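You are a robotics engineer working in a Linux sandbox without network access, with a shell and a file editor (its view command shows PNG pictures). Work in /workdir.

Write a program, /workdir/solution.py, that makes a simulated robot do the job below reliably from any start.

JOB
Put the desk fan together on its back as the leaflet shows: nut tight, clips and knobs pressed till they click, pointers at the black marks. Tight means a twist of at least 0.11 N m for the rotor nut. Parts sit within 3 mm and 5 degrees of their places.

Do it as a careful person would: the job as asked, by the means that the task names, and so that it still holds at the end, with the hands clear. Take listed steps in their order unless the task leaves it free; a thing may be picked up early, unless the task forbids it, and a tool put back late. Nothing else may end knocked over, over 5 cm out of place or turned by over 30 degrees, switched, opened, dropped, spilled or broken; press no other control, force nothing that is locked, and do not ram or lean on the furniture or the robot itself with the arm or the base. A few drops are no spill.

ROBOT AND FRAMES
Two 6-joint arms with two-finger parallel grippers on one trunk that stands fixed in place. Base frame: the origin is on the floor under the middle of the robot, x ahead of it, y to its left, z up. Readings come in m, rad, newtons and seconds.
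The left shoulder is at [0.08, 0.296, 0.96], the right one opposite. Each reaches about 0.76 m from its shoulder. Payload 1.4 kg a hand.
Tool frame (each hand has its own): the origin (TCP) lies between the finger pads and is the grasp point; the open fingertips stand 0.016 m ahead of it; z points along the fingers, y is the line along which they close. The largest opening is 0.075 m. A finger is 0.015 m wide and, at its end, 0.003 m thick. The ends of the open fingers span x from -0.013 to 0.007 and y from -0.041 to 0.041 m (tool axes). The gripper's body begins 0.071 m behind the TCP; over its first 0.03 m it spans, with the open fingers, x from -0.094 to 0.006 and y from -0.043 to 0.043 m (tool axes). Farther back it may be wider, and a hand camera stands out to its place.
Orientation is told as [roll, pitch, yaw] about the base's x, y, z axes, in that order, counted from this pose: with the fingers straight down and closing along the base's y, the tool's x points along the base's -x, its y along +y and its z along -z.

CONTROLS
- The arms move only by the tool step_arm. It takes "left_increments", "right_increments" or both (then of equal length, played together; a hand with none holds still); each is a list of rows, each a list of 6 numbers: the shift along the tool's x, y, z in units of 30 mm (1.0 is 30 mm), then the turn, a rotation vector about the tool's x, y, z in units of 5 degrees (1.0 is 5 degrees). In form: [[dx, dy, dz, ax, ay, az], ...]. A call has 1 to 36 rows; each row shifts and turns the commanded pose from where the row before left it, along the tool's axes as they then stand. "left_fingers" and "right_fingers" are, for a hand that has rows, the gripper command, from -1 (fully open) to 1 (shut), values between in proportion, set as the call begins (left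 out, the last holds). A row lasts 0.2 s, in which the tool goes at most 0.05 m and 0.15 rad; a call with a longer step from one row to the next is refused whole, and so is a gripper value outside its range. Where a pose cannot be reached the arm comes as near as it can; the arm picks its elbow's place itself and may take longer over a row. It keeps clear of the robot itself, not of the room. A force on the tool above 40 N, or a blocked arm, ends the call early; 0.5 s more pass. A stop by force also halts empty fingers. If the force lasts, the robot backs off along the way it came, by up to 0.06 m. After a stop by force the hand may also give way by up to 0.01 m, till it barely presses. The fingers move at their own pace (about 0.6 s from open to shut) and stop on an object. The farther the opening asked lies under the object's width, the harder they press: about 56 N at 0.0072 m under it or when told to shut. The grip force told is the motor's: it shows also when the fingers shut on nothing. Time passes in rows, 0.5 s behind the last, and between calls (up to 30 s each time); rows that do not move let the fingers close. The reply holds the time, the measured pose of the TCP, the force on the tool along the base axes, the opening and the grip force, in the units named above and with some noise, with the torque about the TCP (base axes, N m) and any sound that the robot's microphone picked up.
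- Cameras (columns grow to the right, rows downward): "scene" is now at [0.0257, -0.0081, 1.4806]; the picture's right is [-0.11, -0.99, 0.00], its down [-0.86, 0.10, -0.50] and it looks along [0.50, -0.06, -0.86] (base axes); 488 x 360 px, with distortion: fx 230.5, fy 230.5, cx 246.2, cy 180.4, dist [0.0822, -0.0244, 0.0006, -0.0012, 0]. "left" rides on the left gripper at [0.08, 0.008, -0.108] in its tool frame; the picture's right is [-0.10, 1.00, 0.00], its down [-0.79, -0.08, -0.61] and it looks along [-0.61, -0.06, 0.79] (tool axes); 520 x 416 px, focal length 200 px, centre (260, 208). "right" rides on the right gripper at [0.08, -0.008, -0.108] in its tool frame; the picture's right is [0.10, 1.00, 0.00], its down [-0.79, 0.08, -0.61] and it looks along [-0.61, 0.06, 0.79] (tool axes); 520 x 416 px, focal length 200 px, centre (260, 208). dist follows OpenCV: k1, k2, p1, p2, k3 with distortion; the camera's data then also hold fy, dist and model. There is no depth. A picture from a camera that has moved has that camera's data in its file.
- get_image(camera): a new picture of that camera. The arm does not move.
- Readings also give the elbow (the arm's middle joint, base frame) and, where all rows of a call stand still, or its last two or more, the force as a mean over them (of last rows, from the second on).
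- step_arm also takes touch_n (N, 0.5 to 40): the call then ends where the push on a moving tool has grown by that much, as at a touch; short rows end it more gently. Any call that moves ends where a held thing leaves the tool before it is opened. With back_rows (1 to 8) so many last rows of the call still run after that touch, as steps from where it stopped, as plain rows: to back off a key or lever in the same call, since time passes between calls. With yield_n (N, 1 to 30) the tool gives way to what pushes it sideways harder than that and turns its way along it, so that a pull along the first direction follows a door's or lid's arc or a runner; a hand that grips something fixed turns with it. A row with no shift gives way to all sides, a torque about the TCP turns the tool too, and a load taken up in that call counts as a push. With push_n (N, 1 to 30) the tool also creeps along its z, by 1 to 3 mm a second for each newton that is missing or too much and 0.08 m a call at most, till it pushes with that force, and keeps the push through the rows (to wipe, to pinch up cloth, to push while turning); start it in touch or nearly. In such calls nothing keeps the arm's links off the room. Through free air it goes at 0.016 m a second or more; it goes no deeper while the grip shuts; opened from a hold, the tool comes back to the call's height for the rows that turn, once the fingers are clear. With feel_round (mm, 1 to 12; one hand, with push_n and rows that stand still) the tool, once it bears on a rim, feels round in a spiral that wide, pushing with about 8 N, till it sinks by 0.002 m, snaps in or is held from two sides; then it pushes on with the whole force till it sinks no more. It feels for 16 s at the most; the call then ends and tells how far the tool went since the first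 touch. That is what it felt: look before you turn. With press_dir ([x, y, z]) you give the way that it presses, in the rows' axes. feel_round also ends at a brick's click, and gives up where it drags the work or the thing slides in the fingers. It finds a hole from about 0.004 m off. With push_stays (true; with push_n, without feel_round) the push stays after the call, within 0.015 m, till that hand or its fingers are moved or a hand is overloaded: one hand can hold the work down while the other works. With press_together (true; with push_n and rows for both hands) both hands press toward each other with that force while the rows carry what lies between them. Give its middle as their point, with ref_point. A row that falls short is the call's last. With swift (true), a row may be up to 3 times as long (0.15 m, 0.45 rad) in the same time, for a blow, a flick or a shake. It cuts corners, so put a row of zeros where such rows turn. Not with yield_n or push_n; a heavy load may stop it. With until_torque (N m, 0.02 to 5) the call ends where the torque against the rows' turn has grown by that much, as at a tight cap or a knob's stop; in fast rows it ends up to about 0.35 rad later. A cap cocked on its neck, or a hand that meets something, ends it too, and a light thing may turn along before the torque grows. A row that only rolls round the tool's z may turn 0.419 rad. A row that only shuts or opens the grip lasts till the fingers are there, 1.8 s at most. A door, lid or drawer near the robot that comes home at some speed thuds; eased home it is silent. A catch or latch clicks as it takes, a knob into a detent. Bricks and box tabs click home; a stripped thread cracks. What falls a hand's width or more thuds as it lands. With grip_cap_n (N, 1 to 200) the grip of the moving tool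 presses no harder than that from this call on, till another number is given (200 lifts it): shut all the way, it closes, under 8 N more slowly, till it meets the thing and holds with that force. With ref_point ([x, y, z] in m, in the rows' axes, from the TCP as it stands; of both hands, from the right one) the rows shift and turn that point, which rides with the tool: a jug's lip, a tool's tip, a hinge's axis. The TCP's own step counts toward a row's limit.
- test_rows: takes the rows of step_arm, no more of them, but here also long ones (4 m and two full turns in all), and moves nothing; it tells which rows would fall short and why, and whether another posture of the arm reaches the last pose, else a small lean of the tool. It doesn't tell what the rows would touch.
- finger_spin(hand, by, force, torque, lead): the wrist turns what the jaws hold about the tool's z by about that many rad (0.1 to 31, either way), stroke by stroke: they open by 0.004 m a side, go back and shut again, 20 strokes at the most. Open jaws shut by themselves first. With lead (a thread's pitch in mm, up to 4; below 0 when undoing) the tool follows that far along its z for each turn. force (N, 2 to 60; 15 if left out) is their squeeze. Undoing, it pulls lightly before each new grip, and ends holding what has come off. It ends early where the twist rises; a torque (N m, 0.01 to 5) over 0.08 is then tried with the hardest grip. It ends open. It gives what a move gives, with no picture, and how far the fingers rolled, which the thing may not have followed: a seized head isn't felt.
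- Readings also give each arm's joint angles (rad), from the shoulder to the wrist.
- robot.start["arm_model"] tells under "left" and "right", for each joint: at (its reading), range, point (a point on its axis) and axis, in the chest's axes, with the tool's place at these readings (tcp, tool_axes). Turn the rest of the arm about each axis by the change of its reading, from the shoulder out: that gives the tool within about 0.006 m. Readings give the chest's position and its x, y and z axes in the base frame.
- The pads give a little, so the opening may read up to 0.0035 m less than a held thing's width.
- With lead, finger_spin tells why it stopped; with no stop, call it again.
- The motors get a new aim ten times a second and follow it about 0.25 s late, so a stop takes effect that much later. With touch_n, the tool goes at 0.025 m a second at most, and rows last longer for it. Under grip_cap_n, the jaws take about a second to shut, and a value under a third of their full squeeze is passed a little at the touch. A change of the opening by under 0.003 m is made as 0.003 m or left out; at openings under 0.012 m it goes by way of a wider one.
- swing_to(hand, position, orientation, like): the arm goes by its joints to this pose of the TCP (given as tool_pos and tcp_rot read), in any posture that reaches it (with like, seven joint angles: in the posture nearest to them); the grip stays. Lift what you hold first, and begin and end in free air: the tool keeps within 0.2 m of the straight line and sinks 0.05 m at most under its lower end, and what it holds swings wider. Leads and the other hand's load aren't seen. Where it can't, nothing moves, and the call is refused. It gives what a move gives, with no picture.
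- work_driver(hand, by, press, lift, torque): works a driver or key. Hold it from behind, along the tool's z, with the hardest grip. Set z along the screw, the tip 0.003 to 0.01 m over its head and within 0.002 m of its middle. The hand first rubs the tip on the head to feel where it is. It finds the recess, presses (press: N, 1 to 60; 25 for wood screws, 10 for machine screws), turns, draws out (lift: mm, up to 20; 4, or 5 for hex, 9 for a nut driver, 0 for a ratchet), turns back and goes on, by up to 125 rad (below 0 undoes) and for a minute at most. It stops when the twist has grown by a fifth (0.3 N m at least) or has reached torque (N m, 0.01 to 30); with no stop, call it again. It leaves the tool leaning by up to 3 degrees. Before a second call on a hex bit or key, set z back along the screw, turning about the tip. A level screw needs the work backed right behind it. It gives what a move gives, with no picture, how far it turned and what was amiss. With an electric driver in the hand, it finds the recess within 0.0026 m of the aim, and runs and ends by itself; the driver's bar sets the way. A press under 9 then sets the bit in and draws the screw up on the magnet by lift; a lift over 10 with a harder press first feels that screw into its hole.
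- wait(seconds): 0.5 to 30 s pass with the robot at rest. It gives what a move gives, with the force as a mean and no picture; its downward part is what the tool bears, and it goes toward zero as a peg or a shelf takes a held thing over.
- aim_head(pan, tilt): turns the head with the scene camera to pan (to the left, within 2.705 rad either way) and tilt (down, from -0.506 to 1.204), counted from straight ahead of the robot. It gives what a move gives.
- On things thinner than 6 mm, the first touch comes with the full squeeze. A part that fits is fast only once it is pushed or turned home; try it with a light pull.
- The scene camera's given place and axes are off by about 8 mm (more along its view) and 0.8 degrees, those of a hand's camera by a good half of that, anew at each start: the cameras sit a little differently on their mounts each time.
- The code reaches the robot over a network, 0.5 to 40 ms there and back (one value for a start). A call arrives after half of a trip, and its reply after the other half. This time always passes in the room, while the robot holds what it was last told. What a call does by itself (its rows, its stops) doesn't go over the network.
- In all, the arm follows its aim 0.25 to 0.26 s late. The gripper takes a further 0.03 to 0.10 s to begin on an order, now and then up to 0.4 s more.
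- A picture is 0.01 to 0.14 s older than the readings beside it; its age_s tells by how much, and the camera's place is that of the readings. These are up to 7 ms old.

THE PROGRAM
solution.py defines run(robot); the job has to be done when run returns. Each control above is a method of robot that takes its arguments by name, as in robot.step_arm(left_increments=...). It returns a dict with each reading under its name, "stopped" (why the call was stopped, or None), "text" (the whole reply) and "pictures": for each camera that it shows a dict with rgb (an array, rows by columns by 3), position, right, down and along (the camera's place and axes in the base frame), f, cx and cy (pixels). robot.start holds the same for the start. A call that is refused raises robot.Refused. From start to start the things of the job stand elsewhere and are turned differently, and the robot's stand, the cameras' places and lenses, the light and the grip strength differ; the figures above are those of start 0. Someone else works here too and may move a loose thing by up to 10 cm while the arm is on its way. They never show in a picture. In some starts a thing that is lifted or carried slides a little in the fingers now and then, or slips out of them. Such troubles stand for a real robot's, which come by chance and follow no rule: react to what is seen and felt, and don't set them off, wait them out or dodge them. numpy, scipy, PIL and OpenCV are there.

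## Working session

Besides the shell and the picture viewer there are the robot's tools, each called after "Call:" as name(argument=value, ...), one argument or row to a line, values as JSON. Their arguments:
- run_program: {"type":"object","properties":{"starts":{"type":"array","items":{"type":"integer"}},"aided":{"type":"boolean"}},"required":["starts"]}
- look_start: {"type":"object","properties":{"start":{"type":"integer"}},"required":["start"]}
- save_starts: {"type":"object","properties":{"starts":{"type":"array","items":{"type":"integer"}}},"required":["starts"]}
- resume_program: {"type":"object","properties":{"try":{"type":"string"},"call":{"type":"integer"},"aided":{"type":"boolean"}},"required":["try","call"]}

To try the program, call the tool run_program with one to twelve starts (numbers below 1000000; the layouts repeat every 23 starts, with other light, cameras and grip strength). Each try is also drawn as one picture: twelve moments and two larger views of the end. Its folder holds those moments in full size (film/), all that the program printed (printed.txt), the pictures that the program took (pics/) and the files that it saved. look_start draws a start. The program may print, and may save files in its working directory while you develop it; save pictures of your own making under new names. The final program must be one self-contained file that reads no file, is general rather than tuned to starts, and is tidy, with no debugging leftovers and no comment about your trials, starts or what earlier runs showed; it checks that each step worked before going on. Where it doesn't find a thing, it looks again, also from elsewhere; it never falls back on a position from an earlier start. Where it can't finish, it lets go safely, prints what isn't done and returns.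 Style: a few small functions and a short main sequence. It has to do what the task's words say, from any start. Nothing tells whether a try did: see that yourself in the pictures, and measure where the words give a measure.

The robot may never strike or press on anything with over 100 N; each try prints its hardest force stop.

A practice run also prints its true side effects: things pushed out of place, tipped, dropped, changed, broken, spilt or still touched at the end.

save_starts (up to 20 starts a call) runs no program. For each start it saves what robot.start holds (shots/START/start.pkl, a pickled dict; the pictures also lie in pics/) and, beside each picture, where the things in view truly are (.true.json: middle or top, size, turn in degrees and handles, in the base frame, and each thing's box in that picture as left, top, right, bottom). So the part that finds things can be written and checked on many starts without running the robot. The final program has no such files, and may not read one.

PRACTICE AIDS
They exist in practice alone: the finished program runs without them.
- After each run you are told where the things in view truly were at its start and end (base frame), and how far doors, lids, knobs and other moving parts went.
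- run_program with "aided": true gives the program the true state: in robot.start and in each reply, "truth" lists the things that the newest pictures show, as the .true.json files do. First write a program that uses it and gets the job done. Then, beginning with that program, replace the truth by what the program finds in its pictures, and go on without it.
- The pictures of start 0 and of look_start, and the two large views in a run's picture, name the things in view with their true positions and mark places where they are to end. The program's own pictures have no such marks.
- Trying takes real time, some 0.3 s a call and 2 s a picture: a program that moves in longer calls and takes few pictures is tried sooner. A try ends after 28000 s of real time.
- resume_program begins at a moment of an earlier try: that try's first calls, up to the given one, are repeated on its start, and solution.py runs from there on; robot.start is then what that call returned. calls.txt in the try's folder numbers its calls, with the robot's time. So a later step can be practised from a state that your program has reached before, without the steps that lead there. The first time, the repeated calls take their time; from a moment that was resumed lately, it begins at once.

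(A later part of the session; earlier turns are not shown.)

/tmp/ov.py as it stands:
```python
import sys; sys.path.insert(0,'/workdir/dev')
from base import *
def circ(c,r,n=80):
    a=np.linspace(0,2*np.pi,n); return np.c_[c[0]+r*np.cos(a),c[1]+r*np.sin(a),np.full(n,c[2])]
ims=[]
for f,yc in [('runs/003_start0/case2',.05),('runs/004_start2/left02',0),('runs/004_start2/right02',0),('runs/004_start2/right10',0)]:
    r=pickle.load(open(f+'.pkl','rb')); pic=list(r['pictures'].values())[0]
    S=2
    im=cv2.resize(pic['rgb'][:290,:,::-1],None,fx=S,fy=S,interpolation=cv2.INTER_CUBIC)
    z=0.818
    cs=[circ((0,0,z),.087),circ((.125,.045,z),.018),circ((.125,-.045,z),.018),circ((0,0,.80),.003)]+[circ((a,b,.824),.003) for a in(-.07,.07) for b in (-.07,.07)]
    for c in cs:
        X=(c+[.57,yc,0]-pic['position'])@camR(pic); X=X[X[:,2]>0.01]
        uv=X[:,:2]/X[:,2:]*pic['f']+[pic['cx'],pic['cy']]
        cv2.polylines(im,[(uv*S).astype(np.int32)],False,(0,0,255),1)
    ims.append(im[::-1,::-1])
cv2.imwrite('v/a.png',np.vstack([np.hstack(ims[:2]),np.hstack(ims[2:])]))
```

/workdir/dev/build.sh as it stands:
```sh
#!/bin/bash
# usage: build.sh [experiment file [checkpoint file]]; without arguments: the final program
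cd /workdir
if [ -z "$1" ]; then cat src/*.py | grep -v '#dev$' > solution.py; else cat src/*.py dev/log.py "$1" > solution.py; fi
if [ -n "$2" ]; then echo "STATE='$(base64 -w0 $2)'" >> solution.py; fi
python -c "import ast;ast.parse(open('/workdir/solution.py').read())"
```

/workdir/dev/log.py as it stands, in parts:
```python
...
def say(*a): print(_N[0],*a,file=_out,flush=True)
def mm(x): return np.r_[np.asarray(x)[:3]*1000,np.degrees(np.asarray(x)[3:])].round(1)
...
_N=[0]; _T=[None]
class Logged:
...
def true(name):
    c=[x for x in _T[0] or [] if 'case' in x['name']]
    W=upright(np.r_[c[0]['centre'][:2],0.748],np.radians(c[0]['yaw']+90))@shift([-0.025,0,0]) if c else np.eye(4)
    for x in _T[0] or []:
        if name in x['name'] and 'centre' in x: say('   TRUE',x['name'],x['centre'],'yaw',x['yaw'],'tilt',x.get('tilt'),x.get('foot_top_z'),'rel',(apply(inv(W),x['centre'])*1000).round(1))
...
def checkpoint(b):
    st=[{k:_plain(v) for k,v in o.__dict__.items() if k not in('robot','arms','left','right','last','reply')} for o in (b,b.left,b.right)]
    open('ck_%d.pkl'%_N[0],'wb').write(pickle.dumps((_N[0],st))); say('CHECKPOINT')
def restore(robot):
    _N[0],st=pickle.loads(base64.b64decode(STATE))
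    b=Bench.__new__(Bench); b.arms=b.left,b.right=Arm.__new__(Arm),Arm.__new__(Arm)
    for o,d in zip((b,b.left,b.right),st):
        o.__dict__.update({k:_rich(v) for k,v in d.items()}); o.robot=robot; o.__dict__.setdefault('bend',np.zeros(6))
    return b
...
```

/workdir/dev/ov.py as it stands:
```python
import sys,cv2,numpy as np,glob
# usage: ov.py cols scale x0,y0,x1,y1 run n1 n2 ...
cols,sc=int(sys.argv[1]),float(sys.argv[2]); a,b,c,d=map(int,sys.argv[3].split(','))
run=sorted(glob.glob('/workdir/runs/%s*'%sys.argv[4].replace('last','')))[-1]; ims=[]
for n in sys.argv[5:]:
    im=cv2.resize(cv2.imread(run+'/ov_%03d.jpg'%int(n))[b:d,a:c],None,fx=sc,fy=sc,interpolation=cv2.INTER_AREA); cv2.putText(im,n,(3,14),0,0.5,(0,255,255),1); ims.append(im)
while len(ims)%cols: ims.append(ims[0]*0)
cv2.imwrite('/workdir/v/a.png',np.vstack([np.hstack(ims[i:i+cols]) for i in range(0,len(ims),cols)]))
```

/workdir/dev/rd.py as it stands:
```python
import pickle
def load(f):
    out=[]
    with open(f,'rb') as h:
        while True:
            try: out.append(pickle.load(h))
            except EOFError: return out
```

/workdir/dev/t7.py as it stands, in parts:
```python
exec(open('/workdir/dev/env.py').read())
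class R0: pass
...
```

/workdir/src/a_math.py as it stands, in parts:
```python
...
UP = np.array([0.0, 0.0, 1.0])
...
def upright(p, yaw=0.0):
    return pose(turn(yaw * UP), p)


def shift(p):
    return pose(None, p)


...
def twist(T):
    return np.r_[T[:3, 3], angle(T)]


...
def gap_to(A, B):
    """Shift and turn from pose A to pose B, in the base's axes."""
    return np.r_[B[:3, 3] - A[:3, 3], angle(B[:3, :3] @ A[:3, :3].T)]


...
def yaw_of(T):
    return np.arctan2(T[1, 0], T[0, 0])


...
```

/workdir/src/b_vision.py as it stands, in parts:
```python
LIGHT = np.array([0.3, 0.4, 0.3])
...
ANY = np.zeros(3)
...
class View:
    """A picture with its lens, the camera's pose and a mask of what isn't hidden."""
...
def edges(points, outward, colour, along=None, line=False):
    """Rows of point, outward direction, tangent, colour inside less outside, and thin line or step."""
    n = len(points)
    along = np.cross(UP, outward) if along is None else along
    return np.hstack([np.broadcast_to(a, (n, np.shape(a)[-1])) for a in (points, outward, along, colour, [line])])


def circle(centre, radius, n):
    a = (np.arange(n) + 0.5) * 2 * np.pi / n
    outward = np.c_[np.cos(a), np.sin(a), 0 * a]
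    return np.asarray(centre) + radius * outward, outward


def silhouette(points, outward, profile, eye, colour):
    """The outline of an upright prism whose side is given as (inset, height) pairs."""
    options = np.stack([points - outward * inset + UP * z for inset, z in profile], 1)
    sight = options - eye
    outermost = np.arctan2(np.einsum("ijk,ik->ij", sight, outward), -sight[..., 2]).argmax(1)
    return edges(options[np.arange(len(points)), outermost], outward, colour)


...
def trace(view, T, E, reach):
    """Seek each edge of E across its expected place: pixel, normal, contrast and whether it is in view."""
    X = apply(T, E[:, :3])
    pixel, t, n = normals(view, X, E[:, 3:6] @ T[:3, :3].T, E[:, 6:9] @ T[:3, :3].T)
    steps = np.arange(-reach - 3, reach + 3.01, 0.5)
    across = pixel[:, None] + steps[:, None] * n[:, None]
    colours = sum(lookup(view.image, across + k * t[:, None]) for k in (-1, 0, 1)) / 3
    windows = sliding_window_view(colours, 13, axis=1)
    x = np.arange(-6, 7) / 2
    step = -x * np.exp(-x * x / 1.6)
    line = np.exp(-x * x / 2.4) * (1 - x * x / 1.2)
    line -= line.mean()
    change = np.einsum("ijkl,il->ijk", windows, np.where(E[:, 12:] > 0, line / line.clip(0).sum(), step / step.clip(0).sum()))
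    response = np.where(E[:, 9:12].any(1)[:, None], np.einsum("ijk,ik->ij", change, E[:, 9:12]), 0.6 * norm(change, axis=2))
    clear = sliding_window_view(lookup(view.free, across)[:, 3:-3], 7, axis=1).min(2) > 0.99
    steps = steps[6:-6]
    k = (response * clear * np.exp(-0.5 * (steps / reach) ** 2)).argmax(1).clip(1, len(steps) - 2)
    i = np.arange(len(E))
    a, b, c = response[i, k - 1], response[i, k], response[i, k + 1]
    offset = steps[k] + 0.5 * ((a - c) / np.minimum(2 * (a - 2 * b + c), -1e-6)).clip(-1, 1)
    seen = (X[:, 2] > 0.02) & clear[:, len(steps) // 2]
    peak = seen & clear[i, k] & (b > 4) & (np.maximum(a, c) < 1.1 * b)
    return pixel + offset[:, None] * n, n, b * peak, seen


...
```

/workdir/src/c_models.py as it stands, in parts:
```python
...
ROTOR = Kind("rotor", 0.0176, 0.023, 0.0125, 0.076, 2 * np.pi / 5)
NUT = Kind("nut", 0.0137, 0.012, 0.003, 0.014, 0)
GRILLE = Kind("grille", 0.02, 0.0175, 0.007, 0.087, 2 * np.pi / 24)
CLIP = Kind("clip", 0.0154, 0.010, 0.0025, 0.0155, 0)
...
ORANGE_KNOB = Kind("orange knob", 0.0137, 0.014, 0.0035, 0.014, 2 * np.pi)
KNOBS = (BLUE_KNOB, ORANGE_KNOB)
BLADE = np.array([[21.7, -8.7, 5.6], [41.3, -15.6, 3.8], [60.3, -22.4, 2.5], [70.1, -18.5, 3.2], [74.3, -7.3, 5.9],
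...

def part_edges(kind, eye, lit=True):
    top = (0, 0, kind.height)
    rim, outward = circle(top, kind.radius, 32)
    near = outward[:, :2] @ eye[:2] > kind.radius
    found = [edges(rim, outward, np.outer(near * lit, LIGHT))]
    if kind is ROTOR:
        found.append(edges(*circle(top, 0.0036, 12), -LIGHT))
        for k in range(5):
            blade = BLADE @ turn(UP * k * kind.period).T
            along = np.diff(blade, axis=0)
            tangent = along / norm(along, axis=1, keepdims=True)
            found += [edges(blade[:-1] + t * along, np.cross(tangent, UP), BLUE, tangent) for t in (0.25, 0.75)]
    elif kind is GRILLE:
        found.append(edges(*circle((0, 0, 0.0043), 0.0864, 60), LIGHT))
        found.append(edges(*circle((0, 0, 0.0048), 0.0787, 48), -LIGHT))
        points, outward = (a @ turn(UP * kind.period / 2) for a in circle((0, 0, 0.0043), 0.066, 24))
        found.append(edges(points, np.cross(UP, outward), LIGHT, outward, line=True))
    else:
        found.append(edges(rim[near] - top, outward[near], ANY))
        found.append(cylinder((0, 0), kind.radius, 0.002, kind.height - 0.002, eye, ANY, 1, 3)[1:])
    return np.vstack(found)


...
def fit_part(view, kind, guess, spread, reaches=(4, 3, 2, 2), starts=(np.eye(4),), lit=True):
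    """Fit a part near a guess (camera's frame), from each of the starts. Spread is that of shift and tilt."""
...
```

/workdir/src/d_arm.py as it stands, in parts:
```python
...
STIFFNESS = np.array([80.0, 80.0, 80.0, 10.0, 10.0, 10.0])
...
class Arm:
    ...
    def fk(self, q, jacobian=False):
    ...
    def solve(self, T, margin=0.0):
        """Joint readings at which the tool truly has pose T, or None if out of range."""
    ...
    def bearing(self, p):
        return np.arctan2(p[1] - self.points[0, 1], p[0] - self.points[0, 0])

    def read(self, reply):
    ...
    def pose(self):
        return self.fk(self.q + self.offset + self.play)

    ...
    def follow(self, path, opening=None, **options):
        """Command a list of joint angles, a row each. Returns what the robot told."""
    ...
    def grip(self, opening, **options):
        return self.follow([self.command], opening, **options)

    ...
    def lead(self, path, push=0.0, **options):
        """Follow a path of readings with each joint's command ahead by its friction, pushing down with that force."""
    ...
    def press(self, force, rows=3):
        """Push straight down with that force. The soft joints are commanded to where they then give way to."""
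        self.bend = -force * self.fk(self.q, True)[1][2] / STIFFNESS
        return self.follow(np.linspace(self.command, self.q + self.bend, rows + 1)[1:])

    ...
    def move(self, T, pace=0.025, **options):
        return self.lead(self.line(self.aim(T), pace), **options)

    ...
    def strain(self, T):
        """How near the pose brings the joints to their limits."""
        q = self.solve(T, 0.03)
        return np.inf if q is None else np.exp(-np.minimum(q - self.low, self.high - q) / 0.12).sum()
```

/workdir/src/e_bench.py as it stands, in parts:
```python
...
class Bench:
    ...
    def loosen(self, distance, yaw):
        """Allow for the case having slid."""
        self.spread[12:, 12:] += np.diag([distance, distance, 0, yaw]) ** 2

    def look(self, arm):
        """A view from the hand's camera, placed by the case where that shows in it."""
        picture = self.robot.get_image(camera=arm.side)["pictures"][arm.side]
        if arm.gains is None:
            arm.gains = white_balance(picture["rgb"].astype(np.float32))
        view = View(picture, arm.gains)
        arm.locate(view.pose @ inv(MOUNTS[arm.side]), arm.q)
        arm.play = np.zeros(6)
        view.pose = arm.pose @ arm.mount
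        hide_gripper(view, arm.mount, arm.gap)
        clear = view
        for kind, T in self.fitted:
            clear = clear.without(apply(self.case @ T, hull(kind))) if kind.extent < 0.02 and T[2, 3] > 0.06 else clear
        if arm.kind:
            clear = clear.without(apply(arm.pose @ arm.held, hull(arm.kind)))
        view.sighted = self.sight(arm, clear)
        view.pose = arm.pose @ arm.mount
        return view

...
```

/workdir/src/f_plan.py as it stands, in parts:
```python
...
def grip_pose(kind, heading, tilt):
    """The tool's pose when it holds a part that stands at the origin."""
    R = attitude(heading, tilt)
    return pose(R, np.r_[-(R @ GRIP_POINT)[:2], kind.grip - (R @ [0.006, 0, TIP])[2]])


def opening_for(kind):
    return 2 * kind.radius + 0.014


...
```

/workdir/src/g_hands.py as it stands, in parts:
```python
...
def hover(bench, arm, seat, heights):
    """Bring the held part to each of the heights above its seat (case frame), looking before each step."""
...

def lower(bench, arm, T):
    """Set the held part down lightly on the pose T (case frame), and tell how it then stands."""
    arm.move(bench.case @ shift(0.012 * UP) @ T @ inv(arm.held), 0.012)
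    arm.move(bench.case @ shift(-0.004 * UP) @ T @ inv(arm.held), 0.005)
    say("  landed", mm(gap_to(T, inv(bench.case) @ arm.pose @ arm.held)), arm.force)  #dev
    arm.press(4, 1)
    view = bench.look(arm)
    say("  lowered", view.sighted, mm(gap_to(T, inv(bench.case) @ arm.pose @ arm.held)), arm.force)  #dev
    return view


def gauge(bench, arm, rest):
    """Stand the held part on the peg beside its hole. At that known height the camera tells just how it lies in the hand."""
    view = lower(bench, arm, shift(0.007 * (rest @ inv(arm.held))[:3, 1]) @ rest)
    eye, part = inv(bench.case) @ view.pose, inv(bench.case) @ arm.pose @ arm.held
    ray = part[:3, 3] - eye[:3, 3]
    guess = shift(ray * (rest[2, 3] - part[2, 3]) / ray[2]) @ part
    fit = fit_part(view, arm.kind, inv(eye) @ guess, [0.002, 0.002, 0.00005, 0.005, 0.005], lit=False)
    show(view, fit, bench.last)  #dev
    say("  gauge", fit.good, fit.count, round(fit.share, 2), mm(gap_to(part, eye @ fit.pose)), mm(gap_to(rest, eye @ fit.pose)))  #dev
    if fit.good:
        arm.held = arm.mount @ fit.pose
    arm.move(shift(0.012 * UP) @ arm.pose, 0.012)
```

Call:
resume_program(
  try="016_start2",
  call=105,
  aided=true,
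)

```text
start 2: the program ran to its end; ended at 144 s after 44 calls; force stops 0; side effects: bf nut is still touched; picture: runs/019_start2/film.png
truly, at the start (base frame, m): fan rotor middle [0.649, 0.211, 0.76], turned -90.0 degrees; front grille middle [0.645, -0.22, 0.758], turned -90.0 degrees; rotor nut middle [0.535, 0.15, 0.755], turned 180.0 degrees; grille clip middle [0.51, -0.15, 0.754], turned 180.0 degrees; grille clip middle [0.495, -0.215, 0.754], turned 180.0 degrees; grille clip middle [0.604, -0.409, 0.746], turned -69.0 degrees; grille clip middle [0.49, 0.21, 0.754], turned 180.0 degrees; speed knob middle [0.535, 0.275, 0.756], turned -55.0 degrees; timer knob middle [0.475, 0.275, 0.756], turned -55.0 degrees; room door lever middle [0.338, -0.684, 1.021], turned to -0.0 degrees (shut 0.0, open 40.0); yellow t-shirt middle [0.593, 0.46, 0.792], its own corners (two of the hem, then the upper outer ends) [[0.704, 0.485, 0.795], [0.701, 0.41, 0.789], [0.621, 0.393, 0.791], [0.624, 0.523, 0.792]], the middle of its top edge [0.705, 0.462, 0.791], 27% lying open; folded t-shirt middle [0.613, 0.452, 0.771], turned -89.0 degrees; folded t-shirt middle [0.611, 0.455, 0.75], turned -91.0 degrees
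truly, at the end (base frame, m): fan rotor middle [0.486, 0.005, 0.782], turned -92.0 degrees; front grille middle [0.645, -0.22, 0.758], turned -90.0 degrees; rotor nut middle [0.487, 0.004, 0.81], turned 132.0 degrees; grille clip middle [0.51, -0.15, 0.754], turned 180.0 degrees; grille clip middle [0.495, -0.215, 0.754], turned 180.0 degrees; grille clip middle [0.604, -0.409, 0.746], turned -69.0 degrees; grille clip middle [0.49, 0.21, 0.754], turned 180.0 degrees; speed knob middle [0.535, 0.275, 0.756], turned -55.0 degrees; desk fan case middle [0.512, 0.008, 0.786], turned -90.0 degrees; drying board middle [0.595, 0.0, 0.744], turned -90.0 degrees
truly, parts that move: room door lever turns from 0 (shut) to 40 (open) degrees: -0 at the start, -0 to -0 on the way, -0 at the end
```

```bash
cd /workdir && cat $(ls -d runs/* | tail -1)/dbg.txt | sed 's/  */ /g'
```

```text
107 landed [ 1.8 -1.4 0.4 -0.5 -0.7 0.2] [-0.9 -0.5 3. ]
109 lowered True [ 2.6 -2. 1.7 -0.5 -0.8 0.1] [ 3.4 -2.8 5.1]
109 gauge False 13 0.38 [ 2.5 -2. -1.8 0. 0. 0. ] [ 9.4 1.5 -0. -0.5 -0.8 0.1]
110 TRUE rotor nut [0.492, 0.012, 0.813] yaw -164.0 tilt 0 [0.806, 0.82] rel [ 5. 4. 65.]
112 landed [ 3.3 -0.9 1.3 -0.7 -0.9 0.1] [0.5 1.1 3.2]
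114 lowered True [ 5. 1.4 1.7 -0.6 -1. 0.2] [ 3.5 -2.7 6.1]
114 TRUE rotor nut [0.494, 0.007, 0.81] yaw -164.0 tilt 2 [0.803, 0.818] rel [ 7. -1. 62.]
117 landed [ 2.6 -0.6 1.3 -0.3 -0.6 0. ] [0.1 0.3 2. ]
119 lowered True [ 3.9 -0. 1.8 -0.3 -0.7 0.1] [-2.1 0.9 4.1]
119 TRUE rotor nut [0.493, 0.006, 0.81] yaw -164.0 tilt 1 [0.803, 0.818] rel [ 6. -2. 62.]
122 landed [ 2.2 -0.8 1.5 -0.4 -0.5 -0. ] [0.6 0.8 3. ]
124 lowered True [ 2.9 0.3 1.7 -0.2 -0.6 0.1] [ 2.9 -1.1 4.9]
124 TRUE rotor nut [0.492, 0.006, 0.81] yaw -164.0 tilt 1 [0.803, 0.818] rel [ 5. -2. 62.]
127 landed [ 3.2 -0.9 1.8 -0.5 -0.8 0.1] [ 1.3 -1.2 3.5]
129 lowered True [ 3.6 -0.4 1.8 -0.3 -0.8 0. ] [-0.9 0.2 4.5]
129 TRUE rotor nut [0.493, 0.005, 0.81] yaw -164.0 tilt 1 [0.803, 0.818] rel [ 6. -3. 62.]
132 landed [ 1.8 -1.6 1.5 -0.3 -0.6 -0. ] [0.3 1.1 2.6]
134 lowered True [ 2.9 -0.2 1.7 -0.2 -0.6 0. ] [ 3.3 -1.9 5.3]
134 TRUE rotor nut [0.492, 0.006, 0.81] yaw -164.0 tilt 1 [0.803, 0.818] rel [ 5. -2. 62.]
137 landed [ 1.2 -1. 1.3 -0.4 -0.7 0. ] [0.5 0.8 3.1]
139 lowered True [ 2.3 0. 1.8 -0.3 -0.6 0. ] [ 3.2 -2.9 3.4]
139 TRUE rotor nut [0.491, 0.006, 0.81] yaw -164.0 tilt 1 [0.803, 0.818] rel [ 4. -2. 62.]
142 landed [ 2.2 -1.8 1.3 -0.3 -0.6 -0. ] [-0.3 -0.1 3. ]
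144 lowered True [ 3.3 -0.7 1.8 -0.2 -0.6 0. ] [ 2. -1.9 3.7]
144 TRUE rotor nut [0.492, 0.005, 0.81] yaw -164.0 tilt 1 [0.803, 0.818] rel [ 5. -3. 62.]
144 CHECKPOINT
145 turn [ 1.9 -0.4 0.7 -0.1 -0.4 -15.7] [-2.7 1. 3.1] [ 0.01 -0.04 0.1 ] 0.0265
145 TRUE rotor nut [0.491, 0.004, 0.81] yaw -180.0 tilt 1 [0.803, 0.818] rel [ 4. -4. 62.]
146 turn [ 1.6 -0.9 1.1 -0.2 -0.6 -31.8] [-0.4 -1.6 3.7] [ 0.03 -0.09 0.1 ] 0.0265
146 TRUE rotor nut [0.49, 0.004, 0.81] yaw 164.0 tilt 1 [0.803, 0.818] rel [ 3. -4. 62.]
147 turn [ 1.3 -1.1 0.6 -0.3 -0.5 -47.6] [ 1.9 -1.5 4.1] [ 0.01 -0.01 0.11] 0.0265
147 TRUE rotor nut [0.489, 0.004, 0.81] yaw 148.0 tilt 1 [0.803, 0.818] rel [ 2. -4. 62.]
148 turn [ 0.7 -1.2 0.4 -0.6 -0.5 -63.7] [-6.5 2.5 2.8] [ 0.01 -0.03 0.03] 0.0265
148 TRUE rotor nut [0.487, 0.004, 0.81] yaw 132.0 tilt 1 [0.803, 0.818] rel [ 0. -4. 62.]
149 hover True 215 0.87 True 18 0.55 [ 0.2 0.2 -0.1 0. 0. -0. ] off [ 1.4 -0.6 1.6 -0.1 -0.5 -63.6]
149 TRUE rotor nut [0.487, 0.004, 0.81] yaw 132.0 tilt 1 [0.803, 0.818] rel [ 0. -4. 62.]
149 TRUE fan rotor [0.486, 0.005, 0.782] yaw -92.0 tilt 0 [0.77, 0.794] rel [-1. -3. 34.]
149 TRUE desk fan case [0.512, 0.008, 0.786] yaw -90.0 tilt 0 [0.748, 0.824] rel [25. 0. 38.]
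149 CHECKPOINT
```

```bash
cd /workdir && python dev/ov.py 2 2.5 670,590,900,770 019 109 149
```

```text
(no output)
```

View /workdir/v/a.png

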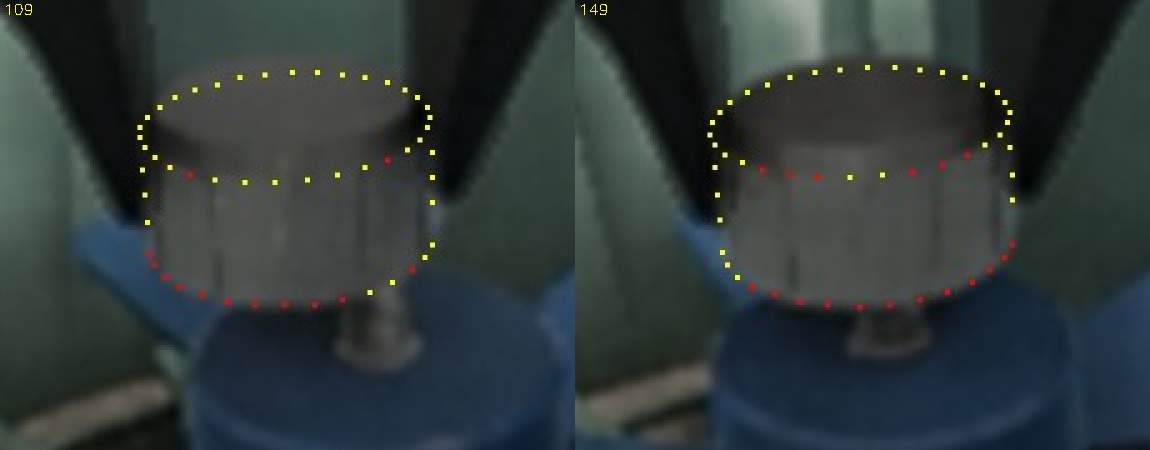

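```bash
cd /workdir && python - <<'EOF'
s=open('src/c_models.py').read()
old=s[s.index("def part_edges("):s.index("    if kind is ROTOR:\n        found.append(edges(*circle(top, 0.0036")]
new='''def part_edges(kind, eye, lit=True):
    """A part's outline. The near rim of its top shows only where it is lit from above, not in the hand's shade."""
    top = (0, 0, kind.height)
    rim, outward = circle(top, kind.radius, 40)
    near = outward[:, :2] @ eye[:2] > kind.radius
    bevel = 0.002 if kind.extent < 0.02 else 0.001
    found = [silhouette(rim[~near], outward[~near], [(0, 0), (bevel, bevel)], eye, ANY)]
    if lit:
        found.append(edges(rim[near], outward[near], LIGHT))
'''
s=s.replace(old,new)
open('src/c_models.py','w').write(s)
s=open('src/b_vision.py').read()
s=s.replace("    windows = sliding_window_view(colours, 13, axis=1)\n","    windows = sliding_window_view(colours * np.sqrt(120 / colours.mean((1, 2), keepdims=True).clip(30, 120)), 13, axis=1)\n")
open('src/b_vision.py','w').write(s)
s=open('src/g_hands.py').read()
i=s.index("def lower("); j=s.index("def gauge(")
s=s[:i]+'''def lower(bench, arm, T):
    """Set the held part down lightly on the pose T (case frame), and look."""
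    arm.move(bench.case @ shift(0.012 * UP) @ T @ inv(arm.held), 0.012)
    arm.move(bench.case @ shift(0.0005 * UP) @ T @ inv(arm.held), 0.004)
    say("  landed", mm(gap_to(T, inv(bench.case) @ arm.pose @ arm.held)), arm.force)  #dev
    arm.lead([arm.q] * 2, 3)
    view = bench.look(arm)
    say("  lowered", view.sighted, mm(gap_to(T, inv(bench.case) @ arm.pose @ arm.held)), arm.force)  #dev
    return view


'''+s[j:]
open('src/g_hands.py','w').write(s)
s=open('src/e_bench.py').read()
s=s.replace("        view.pose = arm.pose @ arm.mount\n        return view","        view.pose = arm.pose @ arm.mount\n        keep(self, arm, view)  #dev\n        return view")
open('src/e_bench.py','w').write(s)
open('dev/log.py','a').write('''_lk=open('looks.pkl','wb')
def keep(b,arm,view):
    d=dict(view.__dict__); d['image']=view.image.astype(np.float16); d['free']=view.free.astype(np.uint8)
    pickle.dump(dict(n=_N[0],view=d,case=b.case,tool=arm.pose,held=arm.held,kind=arm.kind and arm.kind.name,gap=arm.gap,mount=arm.mount,truth=_T[0],side=arm.side),_lk); _lk.flush()
''')
open('dev/env.py','a').write('''def say(*a): pass
def show(*a): pass
def keep(*a): pass
KINDS={k.name:k for k in (ROTOR,NUT,GRILLE,CLIP)+KNOBS}
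def looks(run):
    for d in load(glob.glob('/workdir/runs/%s*/looks.pkl'%run)[0] if '/' not in run else run+'/looks.pkl'):
        v=View.__new__(View); v.__dict__=d['view']; v.image=v.image.astype(np.float32); v.free=v.free.astype(np.float32); d['view']=v; yield d
''')
EOF
cat > dev/e12.py <<'EOF'
def run(robot):
    robot=Logged(robot); b=restore(robot); L,R=b.arms
    rest=shift([0,0,0.055])@upright((0,0,0),yaw_of(inv(b.case)@L.pose@L.held))
    def rep(t): say(t,mm(gap_to(b.case@rest,L.pose@L.held)),L.force,L.moment,L.gap); true('nut')
    gauge(b,L,rest); true('nut')
    aim=np.zeros(3)
    for i in range(8):
        lower(b,L,shift(aim)@rest); true('nut')
        miss=gap_to(rest,inv(b.case)@L.pose@L.held)[:3]
        if miss[2]<-0.001: break
        aim[:2]-=0.5*miss[:2]
    checkpoint(b)
    for k in range(4):
        P=L.pose@L.held; axis=shift(P[:3,3]); 
        path=[L.solve(axis@upright((0,0,0),-a)@inv(axis)@L.pose) for a in np.radians([4,8,12,16])]
        if any(q is None for q in path): break
        L.lead(path,4); rep('turn')
    hover(b,L,rest,[None]); true('nut'); true('fan rotor'); true('case')
    checkpoint(b)
EOF
dev/build.sh dev/e12.py runs/016_start2/ck_105.pkl
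```

```text
(no output)
```

Call:
resume_program(
  try="016_start2",
  call=105,
  aided=true,
)

```text
start 2: the program ran to its end; ended at 124 s after 18 calls; force stops 0; side effects: bf nut is still touched; picture: runs/020_start2/film.png
truly, at the start (base frame, m): fan rotor middle [0.649, 0.211, 0.76], turned -90.0 degrees; front grille middle [0.645, -0.22, 0.758], turned -90.0 degrees; rotor nut middle [0.535, 0.15, 0.755], turned 180.0 degrees; grille clip middle [0.51, -0.15, 0.754], turned 180.0 degrees; grille clip middle [0.495, -0.215, 0.754], turned 180.0 degrees; grille clip middle [0.604, -0.409, 0.746], turned -69.0 degrees; grille clip middle [0.49, 0.21, 0.754], turned 180.0 degrees; speed knob middle [0.535, 0.275, 0.756], turned -55.0 degrees; timer knob middle [0.475, 0.275, 0.756], turned -55.0 degrees; room door lever middle [0.338, -0.684, 1.021], turned to -0.0 degrees (shut 0.0, open 40.0); yellow t-shirt middle [0.593, 0.46, 0.792], its own corners (two of the hem, then the upper outer ends) [[0.704, 0.485, 0.795], [0.701, 0.41, 0.789], [0.621, 0.393, 0.791], [0.624, 0.523, 0.792]], the middle of its top edge [0.705, 0.462, 0.791], 27% lying open; folded t-shirt middle [0.613, 0.452, 0.771], turned -89.0 degrees; folded t-shirt middle [0.611, 0.455, 0.75], turned -91.0 degrees
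truly, at the end (base frame, m): fan rotor middle [0.483, 0.005, 0.782], turned -92.0 degrees; front grille middle [0.645, -0.22, 0.758], turned -90.0 degrees; rotor nut middle [0.485, 0.009, 0.807], turned 134.0 degrees; grille clip middle [0.51, -0.15, 0.754], turned 180.0 degrees; grille clip middle [0.495, -0.215, 0.754], turned 180.0 degrees; grille clip middle [0.604, -0.409, 0.746], turned -69.0 degrees; grille clip middle [0.49, 0.21, 0.754], turned 180.0 degrees; speed knob middle [0.535, 0.275, 0.756], turned -55.0 degrees; desk fan case middle [0.51, 0.009, 0.786], turned -90.0 degrees; drying board middle [0.595, 0.0, 0.744], turned -90.0 degrees
truly, parts that move: room door lever turns from 0 (shut) to 40 (open) degrees: -0 at the start, -0 to -0 on the way, -0 at the end
```

```bash
cd /workdir && cat $(ls -d runs/* | tail -1)/dbg.txt | sed 's/  */ /g'
```

```text
107 landed [-0.5 -0. 2.1 -0.2 -0.2 0.2] [-0.8 -0.7 2. ]
109 lowered True [-0.4 -0.4 1.7 -0.1 -0.1 -0. ] [-3.4 1.5 5.4]
109 gauge True 21 0.6 [ 2.4 -1.7 -1.7 -0. -0. 0. ] [ 6.4 3.4 -0. -0.1 -0.1 -0. ]
110 TRUE rotor nut [0.489, 0.014, 0.812] yaw -164.0 tilt 1 [0.805, 0.82] rel [ 2. 6. 64.]
112 landed [ 0.1 1.4 0.5 -0.1 0.1 0.1] [0. 0.3 1.7]
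114 lowered True [ 1.8 3.9 -0.1 0.1 0.2 0.4] [ 1.1 -1.2 5.5]
114 TRUE rotor nut [0.489, 0.011, 0.81] yaw -164.0 tilt 0 [0.803, 0.818] rel [ 2. 3. 62.]
116 landed [ 0.4 1.1 0.2 0. -0.3 0.1] [-4. 3.7 3.2]
118 lowered True [ 0.9 2.3 -2.7 0.4 0.2 0.4] [ 2.2 -0.9 4. ]
118 TRUE rotor nut [0.485, 0.009, 0.808] yaw -164.0 tilt 0 [0.8, 0.815] rel [ 0. 0. 60.]
118 CHECKPOINT
119 turn [ -0.1 1.6 -4.1 0.4 0.3 -15. ] [-3.2 2.9 4.4] [-0.29 -0.04 0.06] 0.0265
119 TRUE rotor nut [0.485, 0.009, 0.807] yaw -179.0 tilt 0 [0.8, 0.815] rel [ 0. 0. 59.]
120 turn [ 0. 1.9 -4.1 0.5 0.2 -30.7] [-3.3 1.7 3.8] [-0.07 -0.02 0.11] 0.0265
120 TRUE rotor nut [0.485, 0.009, 0.807] yaw 165.0 tilt 0 [0.8, 0.815] rel [ 0. 0. 59.]
121 turn [ 0.2 1.9 -4.4 0.3 0. -46.1] [-3.8 1.5 4.1] [0.05 0.23 0.02] 0.0265
121 TRUE rotor nut [0.485, 0.009, 0.807] yaw 150.0 tilt 0 [0.8, 0.815] rel [ 0. 0. 59.]
122 turn [ 0.2 1.8 -4.7 0.1 0. -61.9] [-8.1 1.9 4.4] [ 0.11 -0.04 0.08] 0.0265
122 TRUE rotor nut [0.485, 0.009, 0.807] yaw 134.0 tilt 0 [0.8, 0.815] rel [ 0. 0. 59.]
123 hover True 179 0.72 True 22 0.63 [ 0.3 -0. -0.2 0. -0. -0. ] off [ 0.3 0.4 -2.9 0.5 -0.2 -62. ]
123 TRUE rotor nut [0.485, 0.009, 0.807] yaw 134.0 tilt 0 [0.8, 0.815] rel [ 0. 0. 59.]
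123 TRUE fan rotor [0.483, 0.005, 0.782] yaw -92.0 tilt 0 [0.77, 0.794] rel [-2. -4. 34.]
123 TRUE desk fan case [0.51, 0.009, 0.786] yaw -90.0 tilt 0 [0.748, 0.824] rel [25. 0. 38.]
123 CHECKPOINT
```

```bash
cd /workdir && cat >> src/f_plan.py <<'EOF'


def plan_strokes(bench):
    """The arm and the tool poses (nut's frame) of the longest clockwise stroke round the nut."""
    options = []
    for arm, tilt in product(bench.arms, np.radians([10, 17, 24, 31])):
        middle = arm.bearing(bench.case[:3, 3]) - yaw_of(bench.case)
        sides = [[grip_pose(NUT, middle + way * swerve, tilt) for swerve in np.arange(0.06, 1.6, 0.12)] for way in (1, -1)]
        before, after = (list(takewhile(lambda T: arm.strain(bench.case @ NUT_SEAT @ T) < 0.8, side)) for side in sides)
        options.append((len(before + after) - 8 * tilt, arm, before[::-1] + after))
    return max(options, key=lambda option: option[0])[1:]
EOF
sed -i 's/^KNOBS = (BLUE_KNOB, ORANGE_KNOB)/KNOBS = (BLUE_KNOB, ORANGE_KNOB)\nNUT_SEAT = shift(0.046 * UP)/' src/c_models.py
cat > dev/e13.py <<'EOF'
def run(robot):
    robot=Logged(robot); b=restore(robot); L,R=b.arms
    z=(inv(b.case)@L.pose@L.held)[2,3]
    L.press(0); L.grip(opening_for(NUT)); L.kind=None
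    A,S=plan_strokes(b); say(A.side,len(S),np.degrees(np.arccos(-S[0][2,2]))); assert A is L
    def at(T): return A.aim(b.case@shift(z*UP)@T)
    A.move(shift(0.02*UP)@A.pose); A.move(b.case@shift((z+0.02)*UP)@S[0]); b.look(A); A.move(b.case@shift(z*UP)@S[0],0.008)
    for k in range(20):
        A.grip(0); g=A.gap
        r=A.lead([at(T) for T in S[1:]],3,until_torque=0.2)
        say(k,g,A.gap,A.force,A.moment,mm(gap_to(b.case@shift(z*UP)@S[-1],A.pose)))
        if r['stopped']: break
        A.press(0,1); A.grip(opening_for(NUT))
        A.lead([at(T) for T in S[::-1]])
        b.loosen(0.002,0.02); v=b.look(A); true('nut')
        fit=fit_part(v,NUT,inv(v.pose)@b.case@shift(z*UP),[0.0001,0.0001,0.002,0.002,0.002],lit=False); show(v,fit,b.last)
        if fit.good: z=(inv(b.case)@v.pose@fit.pose)[2,3]
        say('   z',v.sighted,fit.good,fit.count,round(z*1000,1),mm(gap_to(b.case@shift(z*UP)@S[0],A.pose)))
        A.move(b.case@shift(z*UP)@S[0])
    b.look(A); true('nut'); true('case'); true('fan rotor')
    checkpoint(b)
    q0=A.q.copy(); T0=A.pose
    for tau in (0.1,0.15,0.2,0.25,0.3,0.4,0.5,0.7):
        c=q0+A.fk(q0,True)[1].T@np.array([0,0,-6,0,0,-tau])/STIFFNESS
        A.follow([c,c,c]); b.look(A); say(tau,A.force,A.moment,mm(gap_to(T0,A.pose))); true('nut'); true('case')
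EOF
dev/build.sh dev/e13.py runs/020_start2/ck_123.pkl
```

```text
(no output)
```

Call:
resume_program(
  try="020_start2",
  call=123,
  aided=true,
)

```text
start 2: the program ran to its end; ended at 379 s after 117 calls; force stops 0; side effects: bf nut is still touched; picture: runs/021_start2/film.png
truly, at the start (base frame, m): fan rotor middle [0.649, 0.211, 0.76], turned -90.0 degrees; front grille middle [0.645, -0.22, 0.758], turned -90.0 degrees; rotor nut middle [0.535, 0.15, 0.755], turned 180.0 degrees; grille clip middle [0.51, -0.15, 0.754], turned 180.0 degrees; grille clip middle [0.495, -0.215, 0.754], turned 180.0 degrees; grille clip middle [0.604, -0.409, 0.746], turned -69.0 degrees; grille clip middle [0.49, 0.21, 0.754], turned 180.0 degrees; speed knob middle [0.535, 0.275, 0.756], turned -55.0 degrees; timer knob middle [0.475, 0.275, 0.756], turned -55.0 degrees; room door lever middle [0.338, -0.684, 1.021], turned to -0.0 degrees (shut 0.0, open 40.0); yellow t-shirt middle [0.593, 0.46, 0.792], its own corners (two of the hem, then the upper outer ends) [[0.704, 0.485, 0.795], [0.701, 0.41, 0.789], [0.621, 0.393, 0.791], [0.624, 0.523, 0.792]], the middle of its top edge [0.705, 0.462, 0.791], 27% lying open; folded t-shirt middle [0.613, 0.452, 0.771], turned -89.0 degrees; folded t-shirt middle [0.611, 0.455, 0.75], turned -91.0 degrees
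truly, at the end (base frame, m): fan rotor middle [0.51, 0.047, 0.782], turned -44.0 degrees; front grille middle [0.645, -0.22, 0.758], turned -90.0 degrees; rotor nut middle [0.508, 0.05, 0.802], turned 47.0 degrees; grille clip middle [0.51, -0.15, 0.754], turned 180.0 degrees; grille clip middle [0.495, -0.215, 0.754], turned 180.0 degrees; grille clip middle [0.604, -0.409, 0.746], turned -69.0 degrees; grille clip middle [0.49, 0.21, 0.754], turned 180.0 degrees; speed knob middle [0.535, 0.275, 0.756], turned -55.0 degrees; timer knob middle [0.475, 0.275, 0.756], turned -55.0 degrees; desk fan case middle [0.487, 0.038, 0.786], turned 121.0 degrees; drying board middle [0.595, 0.0, 0.744], turned -90.0 degrees; folded t-shirt middle [0.613, 0.452, 0.771], turned -89.0 degrees; yellow t-shirt middle [0.593, 0.46, 0.792], its own corners (two of the hem, then the upper outer ends) [[0.704, 0.485, 0.795], [0.701, 0.41, 0.789], [0.621, 0.393, 0.791], [0.624, 0.523, 0.792]], the middle of its top edge [0.705, 0.462, 0.791], 27% lying open; folded t-shirt middle [0.611, 0.455, 0.75], turned -91.0 degrees
truly, parts that move: room door lever turns from 0 (shut) to 40 (open) degrees: -0 at the start, -0 to -0 on the way, -0 at the end
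```

```bash
cd /workdir && cat $(ls -d runs/* | tail -1)/dbg.txt | sed 's/  */ /g'
```

```text
125 left 26 10.000000000000012
131 0 0.0266 0.0266 [-0.7 0.8 1.1] [-0.37 -0.48 0.1 ] [-0.6 -0.1 -6.1 0.1 0.3 -0. ]
135 TRUE rotor nut [0.488, 0.012, 0.807] yaw -40.0 tilt 0 [0.8, 0.814] rel [-0. 0.1 59. ]
135 z True True 27 52.9 [-4.5 -5.1 -2.9 -0. 0.2 0.9]
138 1 0.0269 0.0269 [-8.6 4.9 0.3] [-0.15 -0.33 0.1 ] [-1.1 -0.1 -3. -0.1 0.2 0.1]
142 TRUE rotor nut [0.491, 0.015, 0.806] yaw 148.0 tilt 0 [0.799, 0.814] rel [-0.1 0.3 58. ]
142 z True True 25 52.2 [-4.1 -1.6 -2.8 0.3 0.3 2.3]
145 2 0.0265 0.0265 [-8.5 5. 1.5] [-0.02 -0.03 0.05] [-3.5 -2.4 -0.1 -0.6 0.6 -0.1]
149 TRUE rotor nut [0.491, 0.017, 0.806] yaw -23.0 tilt 0 [0.799, 0.813] rel [-0.1 -0.2 58. ]
149 z True False 21 52.2 [-1.4 1.3 -3.7 0.4 0.6 0.1]
152 3 0.0263 0.0263 [ 2.9 -1. 1.1] [-0.13 -0.05 0.07] [-1.2 -0.4 -4.8 -0.1 0.1 0.2]
156 TRUE rotor nut [0.492, 0.02, 0.805] yaw 165.0 tilt 0 [0.798, 0.813] rel [-0.2 0.4 57. ]
156 z True False 22 52.2 [-4.8 -0.8 -3.9 0.5 1. 1.3]
159 4 0.0265 0.0265 [-0.5 0.2 1.7] [-0.19 -0.28 0.04] [-2.5 0.9 -6.1 -0.3 0.6 0.2]
163 TRUE rotor nut [0.493, 0.025, 0.805] yaw -6.0 tilt 0 [0.798, 0.812] rel [-0.3 0.5 57. ]
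163 z True True 26 51.0 [-0.6 -4.3 0.4 -0.2 0.1 2. ]
166 5 0.0267 0.0267 [-6.1 4.9 -0.3] [-0.22 -0.3 0.08] [-0.2 1.9 -6.9 0.2 0.2 0.3]
170 TRUE rotor nut [0.498, 0.031, 0.805] yaw -178.0 tilt 0 [0.797, 0.812] rel [-0.5 -0.3 57. ]
170 z True True 24 50.4 [-4.2 -6.5 0. -0.2 -0.1 2.6]
173 6 0.0267 0.0267 [ 0.3 -0.4 2.3] [-0.36 -0.26 0.07] [-1. -0.4 0.7 -0.3 0.1 0.4]
177 TRUE rotor nut [0.499, 0.033, 0.804] yaw 10.0 tilt 0 [0.797, 0.811] rel [ 0.3 0.9 56. ]
177 z True True 24 49.8 [-3.2 -0.1 -3. 0.4 0.7 0.5]
180 7 0.0263 0.0263 [-6.1 2.6 0.2] [-0.17 -0.23 0.07] [-2.1 2.2 -6.4 0.2 0.6 0.3]
184 TRUE rotor nut [0.501, 0.037, 0.804] yaw -161.0 tilt 0 [0.796, 0.811] rel [ 0.3 0. 56. ]
184 z True False 22 49.8 [-3.1 -3.8 -0.1 0.2 0.2 1.2]
187 8 0.0265 0.0263 [-3.5 1.3 -0.3] [-0.08 -0.07 0.05] [-2.7 1.8 -5.1 0.2 0.7 0.2]
191 TRUE rotor nut [0.502, 0.041, 0.803] yaw 27.0 tilt 0 [0.796, 0.81] rel [ 0. 0.1 55. ]
191 z True True 24 49.0 [-3.6 -2.2 -2.8 0.4 0.7 1.8]
194 9 0.0266 0.0266 [-8.2 4.8 0.7] [-0.09 -0.13 0.1 ] [-1. 2.8 -6.5 0.1 0.5 0.8]
198 TRUE rotor nut [0.505, 0.046, 0.803] yaw -145.0 tilt 0 [0.795, 0.81] rel [ 0.4 0.2 55. ]
198 z False False 12 49.0 [ 0.2 4. -0.8 0.2 0.5 -0.1]
201 10 0.027 0.0269 [-3.6 2.2 0.2] [-0.09 -0.1 0.07] [-0.4 3.5 -5.7 0. 0.3 0.3]
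205 TRUE rotor nut [0.503, 0.043, 0.802] yaw 42.0 tilt 0 [0.795, 0.809] rel [ 0.4 0.2 54. ]
205 z True False 19 49.0 [-2.9 -2.5 -1.1 0.2 0.5 9.3]
208 11 0.0265 0.0265 [-2.9 2.8 0.1] [-0.23 -0.08 0.05] [-3.9 1.4 -5.6 0.1 1. 0.3]
212 TRUE rotor nut [0.504, 0.046, 0.802] yaw -129.0 tilt 0 [0.794, 0.809] rel [ 0.4 -0.6 54. ]
212 z True True 24 47.8 [-0.8 -2. -0.4 -0.2 0.1 1.2]
215 12 0.0262 0.0262 [-9.8 5. -0.2] [-0.19 -0.21 0.13] [-1. 3. -5.3 0.2 0.7 0.9]
219 TRUE rotor nut [0.507, 0.051, 0.802] yaw 60.0 tilt 0 [0.794, 0.809] rel [-0.5 -0.4 54. ]
219 z False False 11 47.8 [-3.3 4.7 -6.3 0.5 1.1 -0.4]
222 STOPPED stopped in row 3 (left hand): the torque grew by the amount asked; the commanded pose is now the measured one
223 13 0.0266 0.0266 [-0.7 0.4 -1.1] [-0.05 -0.12 0.05] [ -3.1 0.9 0.5 0.3 -0.1 161.7]
224 TRUE rotor nut [0.508, 0.05, 0.802] yaw 50.0 tilt 0 [0.794, 0.809] rel [-0.2 0.1 54. ]
224 TRUE desk fan case [0.487, 0.036, 0.786] yaw 124.0 tilt 0 [0.748, 0.824] rel [25. 0. 38.]
224 TRUE fan rotor [0.51, 0.047, 0.782] yaw -41.0 tilt 0 [0.77, 0.794] rel [-0.2 3.7 34. ]
224 CHECKPOINT
226 0.1 [ 0. -0.9 4.2] [ 0.02 -0.02 0.09] [ 0. 0.5 -1.5 0.1 0.1 -0.1]
226 TRUE rotor nut [0.508, 0.05, 0.802] yaw 50.0 tilt 0 [0.794, 0.809] rel [-0.2 0.1 54. ]
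226 TRUE desk fan case [0.487, 0.036, 0.786] yaw 124.0 tilt 0 [0.748, 0.824] rel [25. 0. 38.]
228 0.15 [-4.3 1.6 5. ] [-0.17 -0.19 0.15] [-0.3 0.4 -1.5 0.2 0.3 -0.1]
228 TRUE rotor nut [0.508, 0.05, 0.802] yaw 50.0 tilt 0 [0.794, 0.809] rel [ 0.6 -0.4 54. ]
228 TRUE desk fan case [0.488, 0.036, 0.786] yaw 124.0 tilt 0 [0.748, 0.824] rel [25. 0. 38.]
230 0.2 [-4.1 1.8 4.5] [-0.04 -0.06 0.11] [-0.3 0.4 -1.5 0.2 0.3 -0.2]
230 TRUE rotor nut [0.508, 0.05, 0.802] yaw 50.0 tilt 0 [0.794, 0.809] rel [ 0.6 -0.4 54. ]
230 TRUE desk fan case [0.488, 0.036, 0.786] yaw 124.0 tilt 0 [0.748, 0.824] rel [25. 0. 38.]
232 0.25 [ 5. -3.2 6.3] [0.13 0.11 0.2 ] [-0.4 -0.2 -1.4 0.2 0.2 -0.3]
232 TRUE rotor nut [0.508, 0.05, 0.802] yaw 50.0 tilt 0 [0.794, 0.809] rel [ 0.6 -0.4 54. ]
232 TRUE desk fan case [0.488, 0.036, 0.786] yaw 124.0 tilt 0 [0.748, 0.824] rel [25. 0. 38.]
234 0.3 [ 5.7 -2.4 6.6] [0.24 0.14 0.14] [-0.3 -0.2 -1.4 0.2 0.2 -0.3]
234 TRUE rotor nut [0.508, 0.05, 0.802] yaw 50.0 tilt 0 [0.794, 0.809] rel [ 0.6 -0.4 54. ]
234 TRUE desk fan case [0.488, 0.036, 0.786] yaw 124.0 tilt 0 [0.748, 0.824] rel [25. 0. 38.]
236 0.4 [ 3. -2.3 5.6] [0.16 0.01 0.21] [-0.6 -0.4 -1.3 0.3 0.2 -1.2]
236 TRUE rotor nut [0.508, 0.05, 0.802] yaw 49.0 tilt 0 [0.794, 0.809] rel [ 0.3 0.5 54. ]
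236 TRUE desk fan case [0.487, 0.037, 0.786] yaw 123.0 tilt 0 [0.748, 0.824] rel [25. -0. 38.]
238 0.5 [-2. 0.9 4.6] [ 0.03 -0.05 0.16] [-1.2 -0.3 -1.5 0.3 0.3 -1.7]
238 TRUE rotor nut [0.508, 0.05, 0.802] yaw 49.0 tilt 0 [0.794, 0.809] rel [ 0.3 0.1 54. ]
238 TRUE desk fan case [0.487, 0.037, 0.786] yaw 122.0 tilt 0 [0.748, 0.824] rel [25. -0. 38.]
240 0.7 [-2.6 2.4 5.3] [-0.32 -0.12 0.17] [-1.4 -0.3 -1.5 0.3 0.3 -3.2]
240 TRUE rotor nut [0.508, 0.05, 0.802] yaw 47.0 tilt 0 [0.794, 0.809] rel [ 0.8 0.5 54. ]
240 TRUE desk fan case [0.487, 0.038, 0.786] yaw 121.0 tilt 0 [0.748, 0.824] rel [25. 0. 38.]
```

```bash
cd /workdir && python - <<'EOF'
exec(open('/workdir/dev/env.py').read())
for d in looks('021'):
    t={x['name']:x for x in d['truth'] if 'centre' in x}
    c=t['desk fan case']; print(d['n'],c['centre'][:2],c['yaw'],c['tilt'],'rotor',t['fan rotor']['yaw'],'nut',t['rotor nut']['yaw'],t['rotor nut']['foot_top_z'],'est',mm(twist(d['case']))[[0,1,2,5]])
    if d['n']>224: break
EOF
sed -n '8,16p' runs/021_start2/calls.txt; grep -n "131\|132\|133" runs/021_start2/calls.txt | head -5
```

```text
128 [0.51, 0.009] -90.0 0 rotor -92.0 nut 134.0 [0.8, 0.815] est [479.6  14.4 743.6  -0.3]
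135 [0.513, 0.011] -92.0 0 rotor -94.0 nut -40.0 [0.8, 0.814] est [482.8  16.8 743.3  -1.8]
142 [0.516, 0.013] -94.0 0 rotor -96.0 nut 148.0 [0.799, 0.814] est [486.3  20.4 743.   -4.2]
149 [0.516, 0.015] -95.0 0 rotor -96.0 nut -23.0 [0.799, 0.813] est [486.6  22.  742.6  -4.5]
156 [0.517, 0.017] -96.0 0 rotor -98.0 nut 165.0 [0.798, 0.813] est [487.7  25.3 742.5  -6.2]
163 [0.518, 0.021] -98.0 0 rotor -100.0 nut -6.0 [0.798, 0.812] est [488.8  29.7 742.4  -8.4]
170 [0.523, 0.026] -102.0 0 rotor -103.0 nut -178.0 [0.797, 0.812] est [492.8  34.9 742.3 -11.6]
177 [0.523, 0.027] -102.0 0 rotor -103.0 nut 10.0 [0.797, 0.811] est [494.3  37.7 742.2 -12.4]
184 [0.525, 0.031] -104.0 0 rotor -104.0 nut -161.0 [0.796, 0.811] est [496.4  42.1 742.2 -14. ]
191 [0.526, 0.034] -106.0 0 rotor -106.0 nut 27.0 [0.796, 0.81] est [497.3  46.3 742.2 -16.2]
198 [0.527, 0.035] -116.0 0 rotor 115.0 nut -145.0 [0.795, 0.81] est [497.3  46.3 742.2 -16.2]
205 [0.525, 0.032] -116.0 0 rotor 112.0 nut 42.0 [0.795, 0.809] est [499.   50.1 742.2 -25.7]
212 [0.526, 0.035] -118.0 0 rotor 111.0 nut -129.0 [0.794, 0.809] est [499.8  52.3 742.2 -27.5]
219 [0.489, 0.033] 134.0 0 rotor -32.0 nut 60.0 [0.794, 0.809] est [499.8  52.3 742.2 -27.5]
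224 [0.487, 0.036] 124.0 0 rotor -41.0 nut 50.0 [0.794, 0.809] est [499.8  52.3 742.2 -27.5]
226 [0.487, 0.036] 124.0 0 rotor -41.0 nut 50.0 [0.794, 0.809] est [499.8  52.3 742.2 -27.5]
8 9.5 s step_arm
9 9.5 s get_image
10 12.6 s step_arm
11 12.6 s get_image
12 14.1 s step_arm
13 16.1 s step_arm
14 17.4 s step_arm
15 17.4 s get_image
16 17.5 s get_image
131:131 143.8 s step_arm
132:132 144.6 s step_arm
133:133 145.5 s step_arm
```

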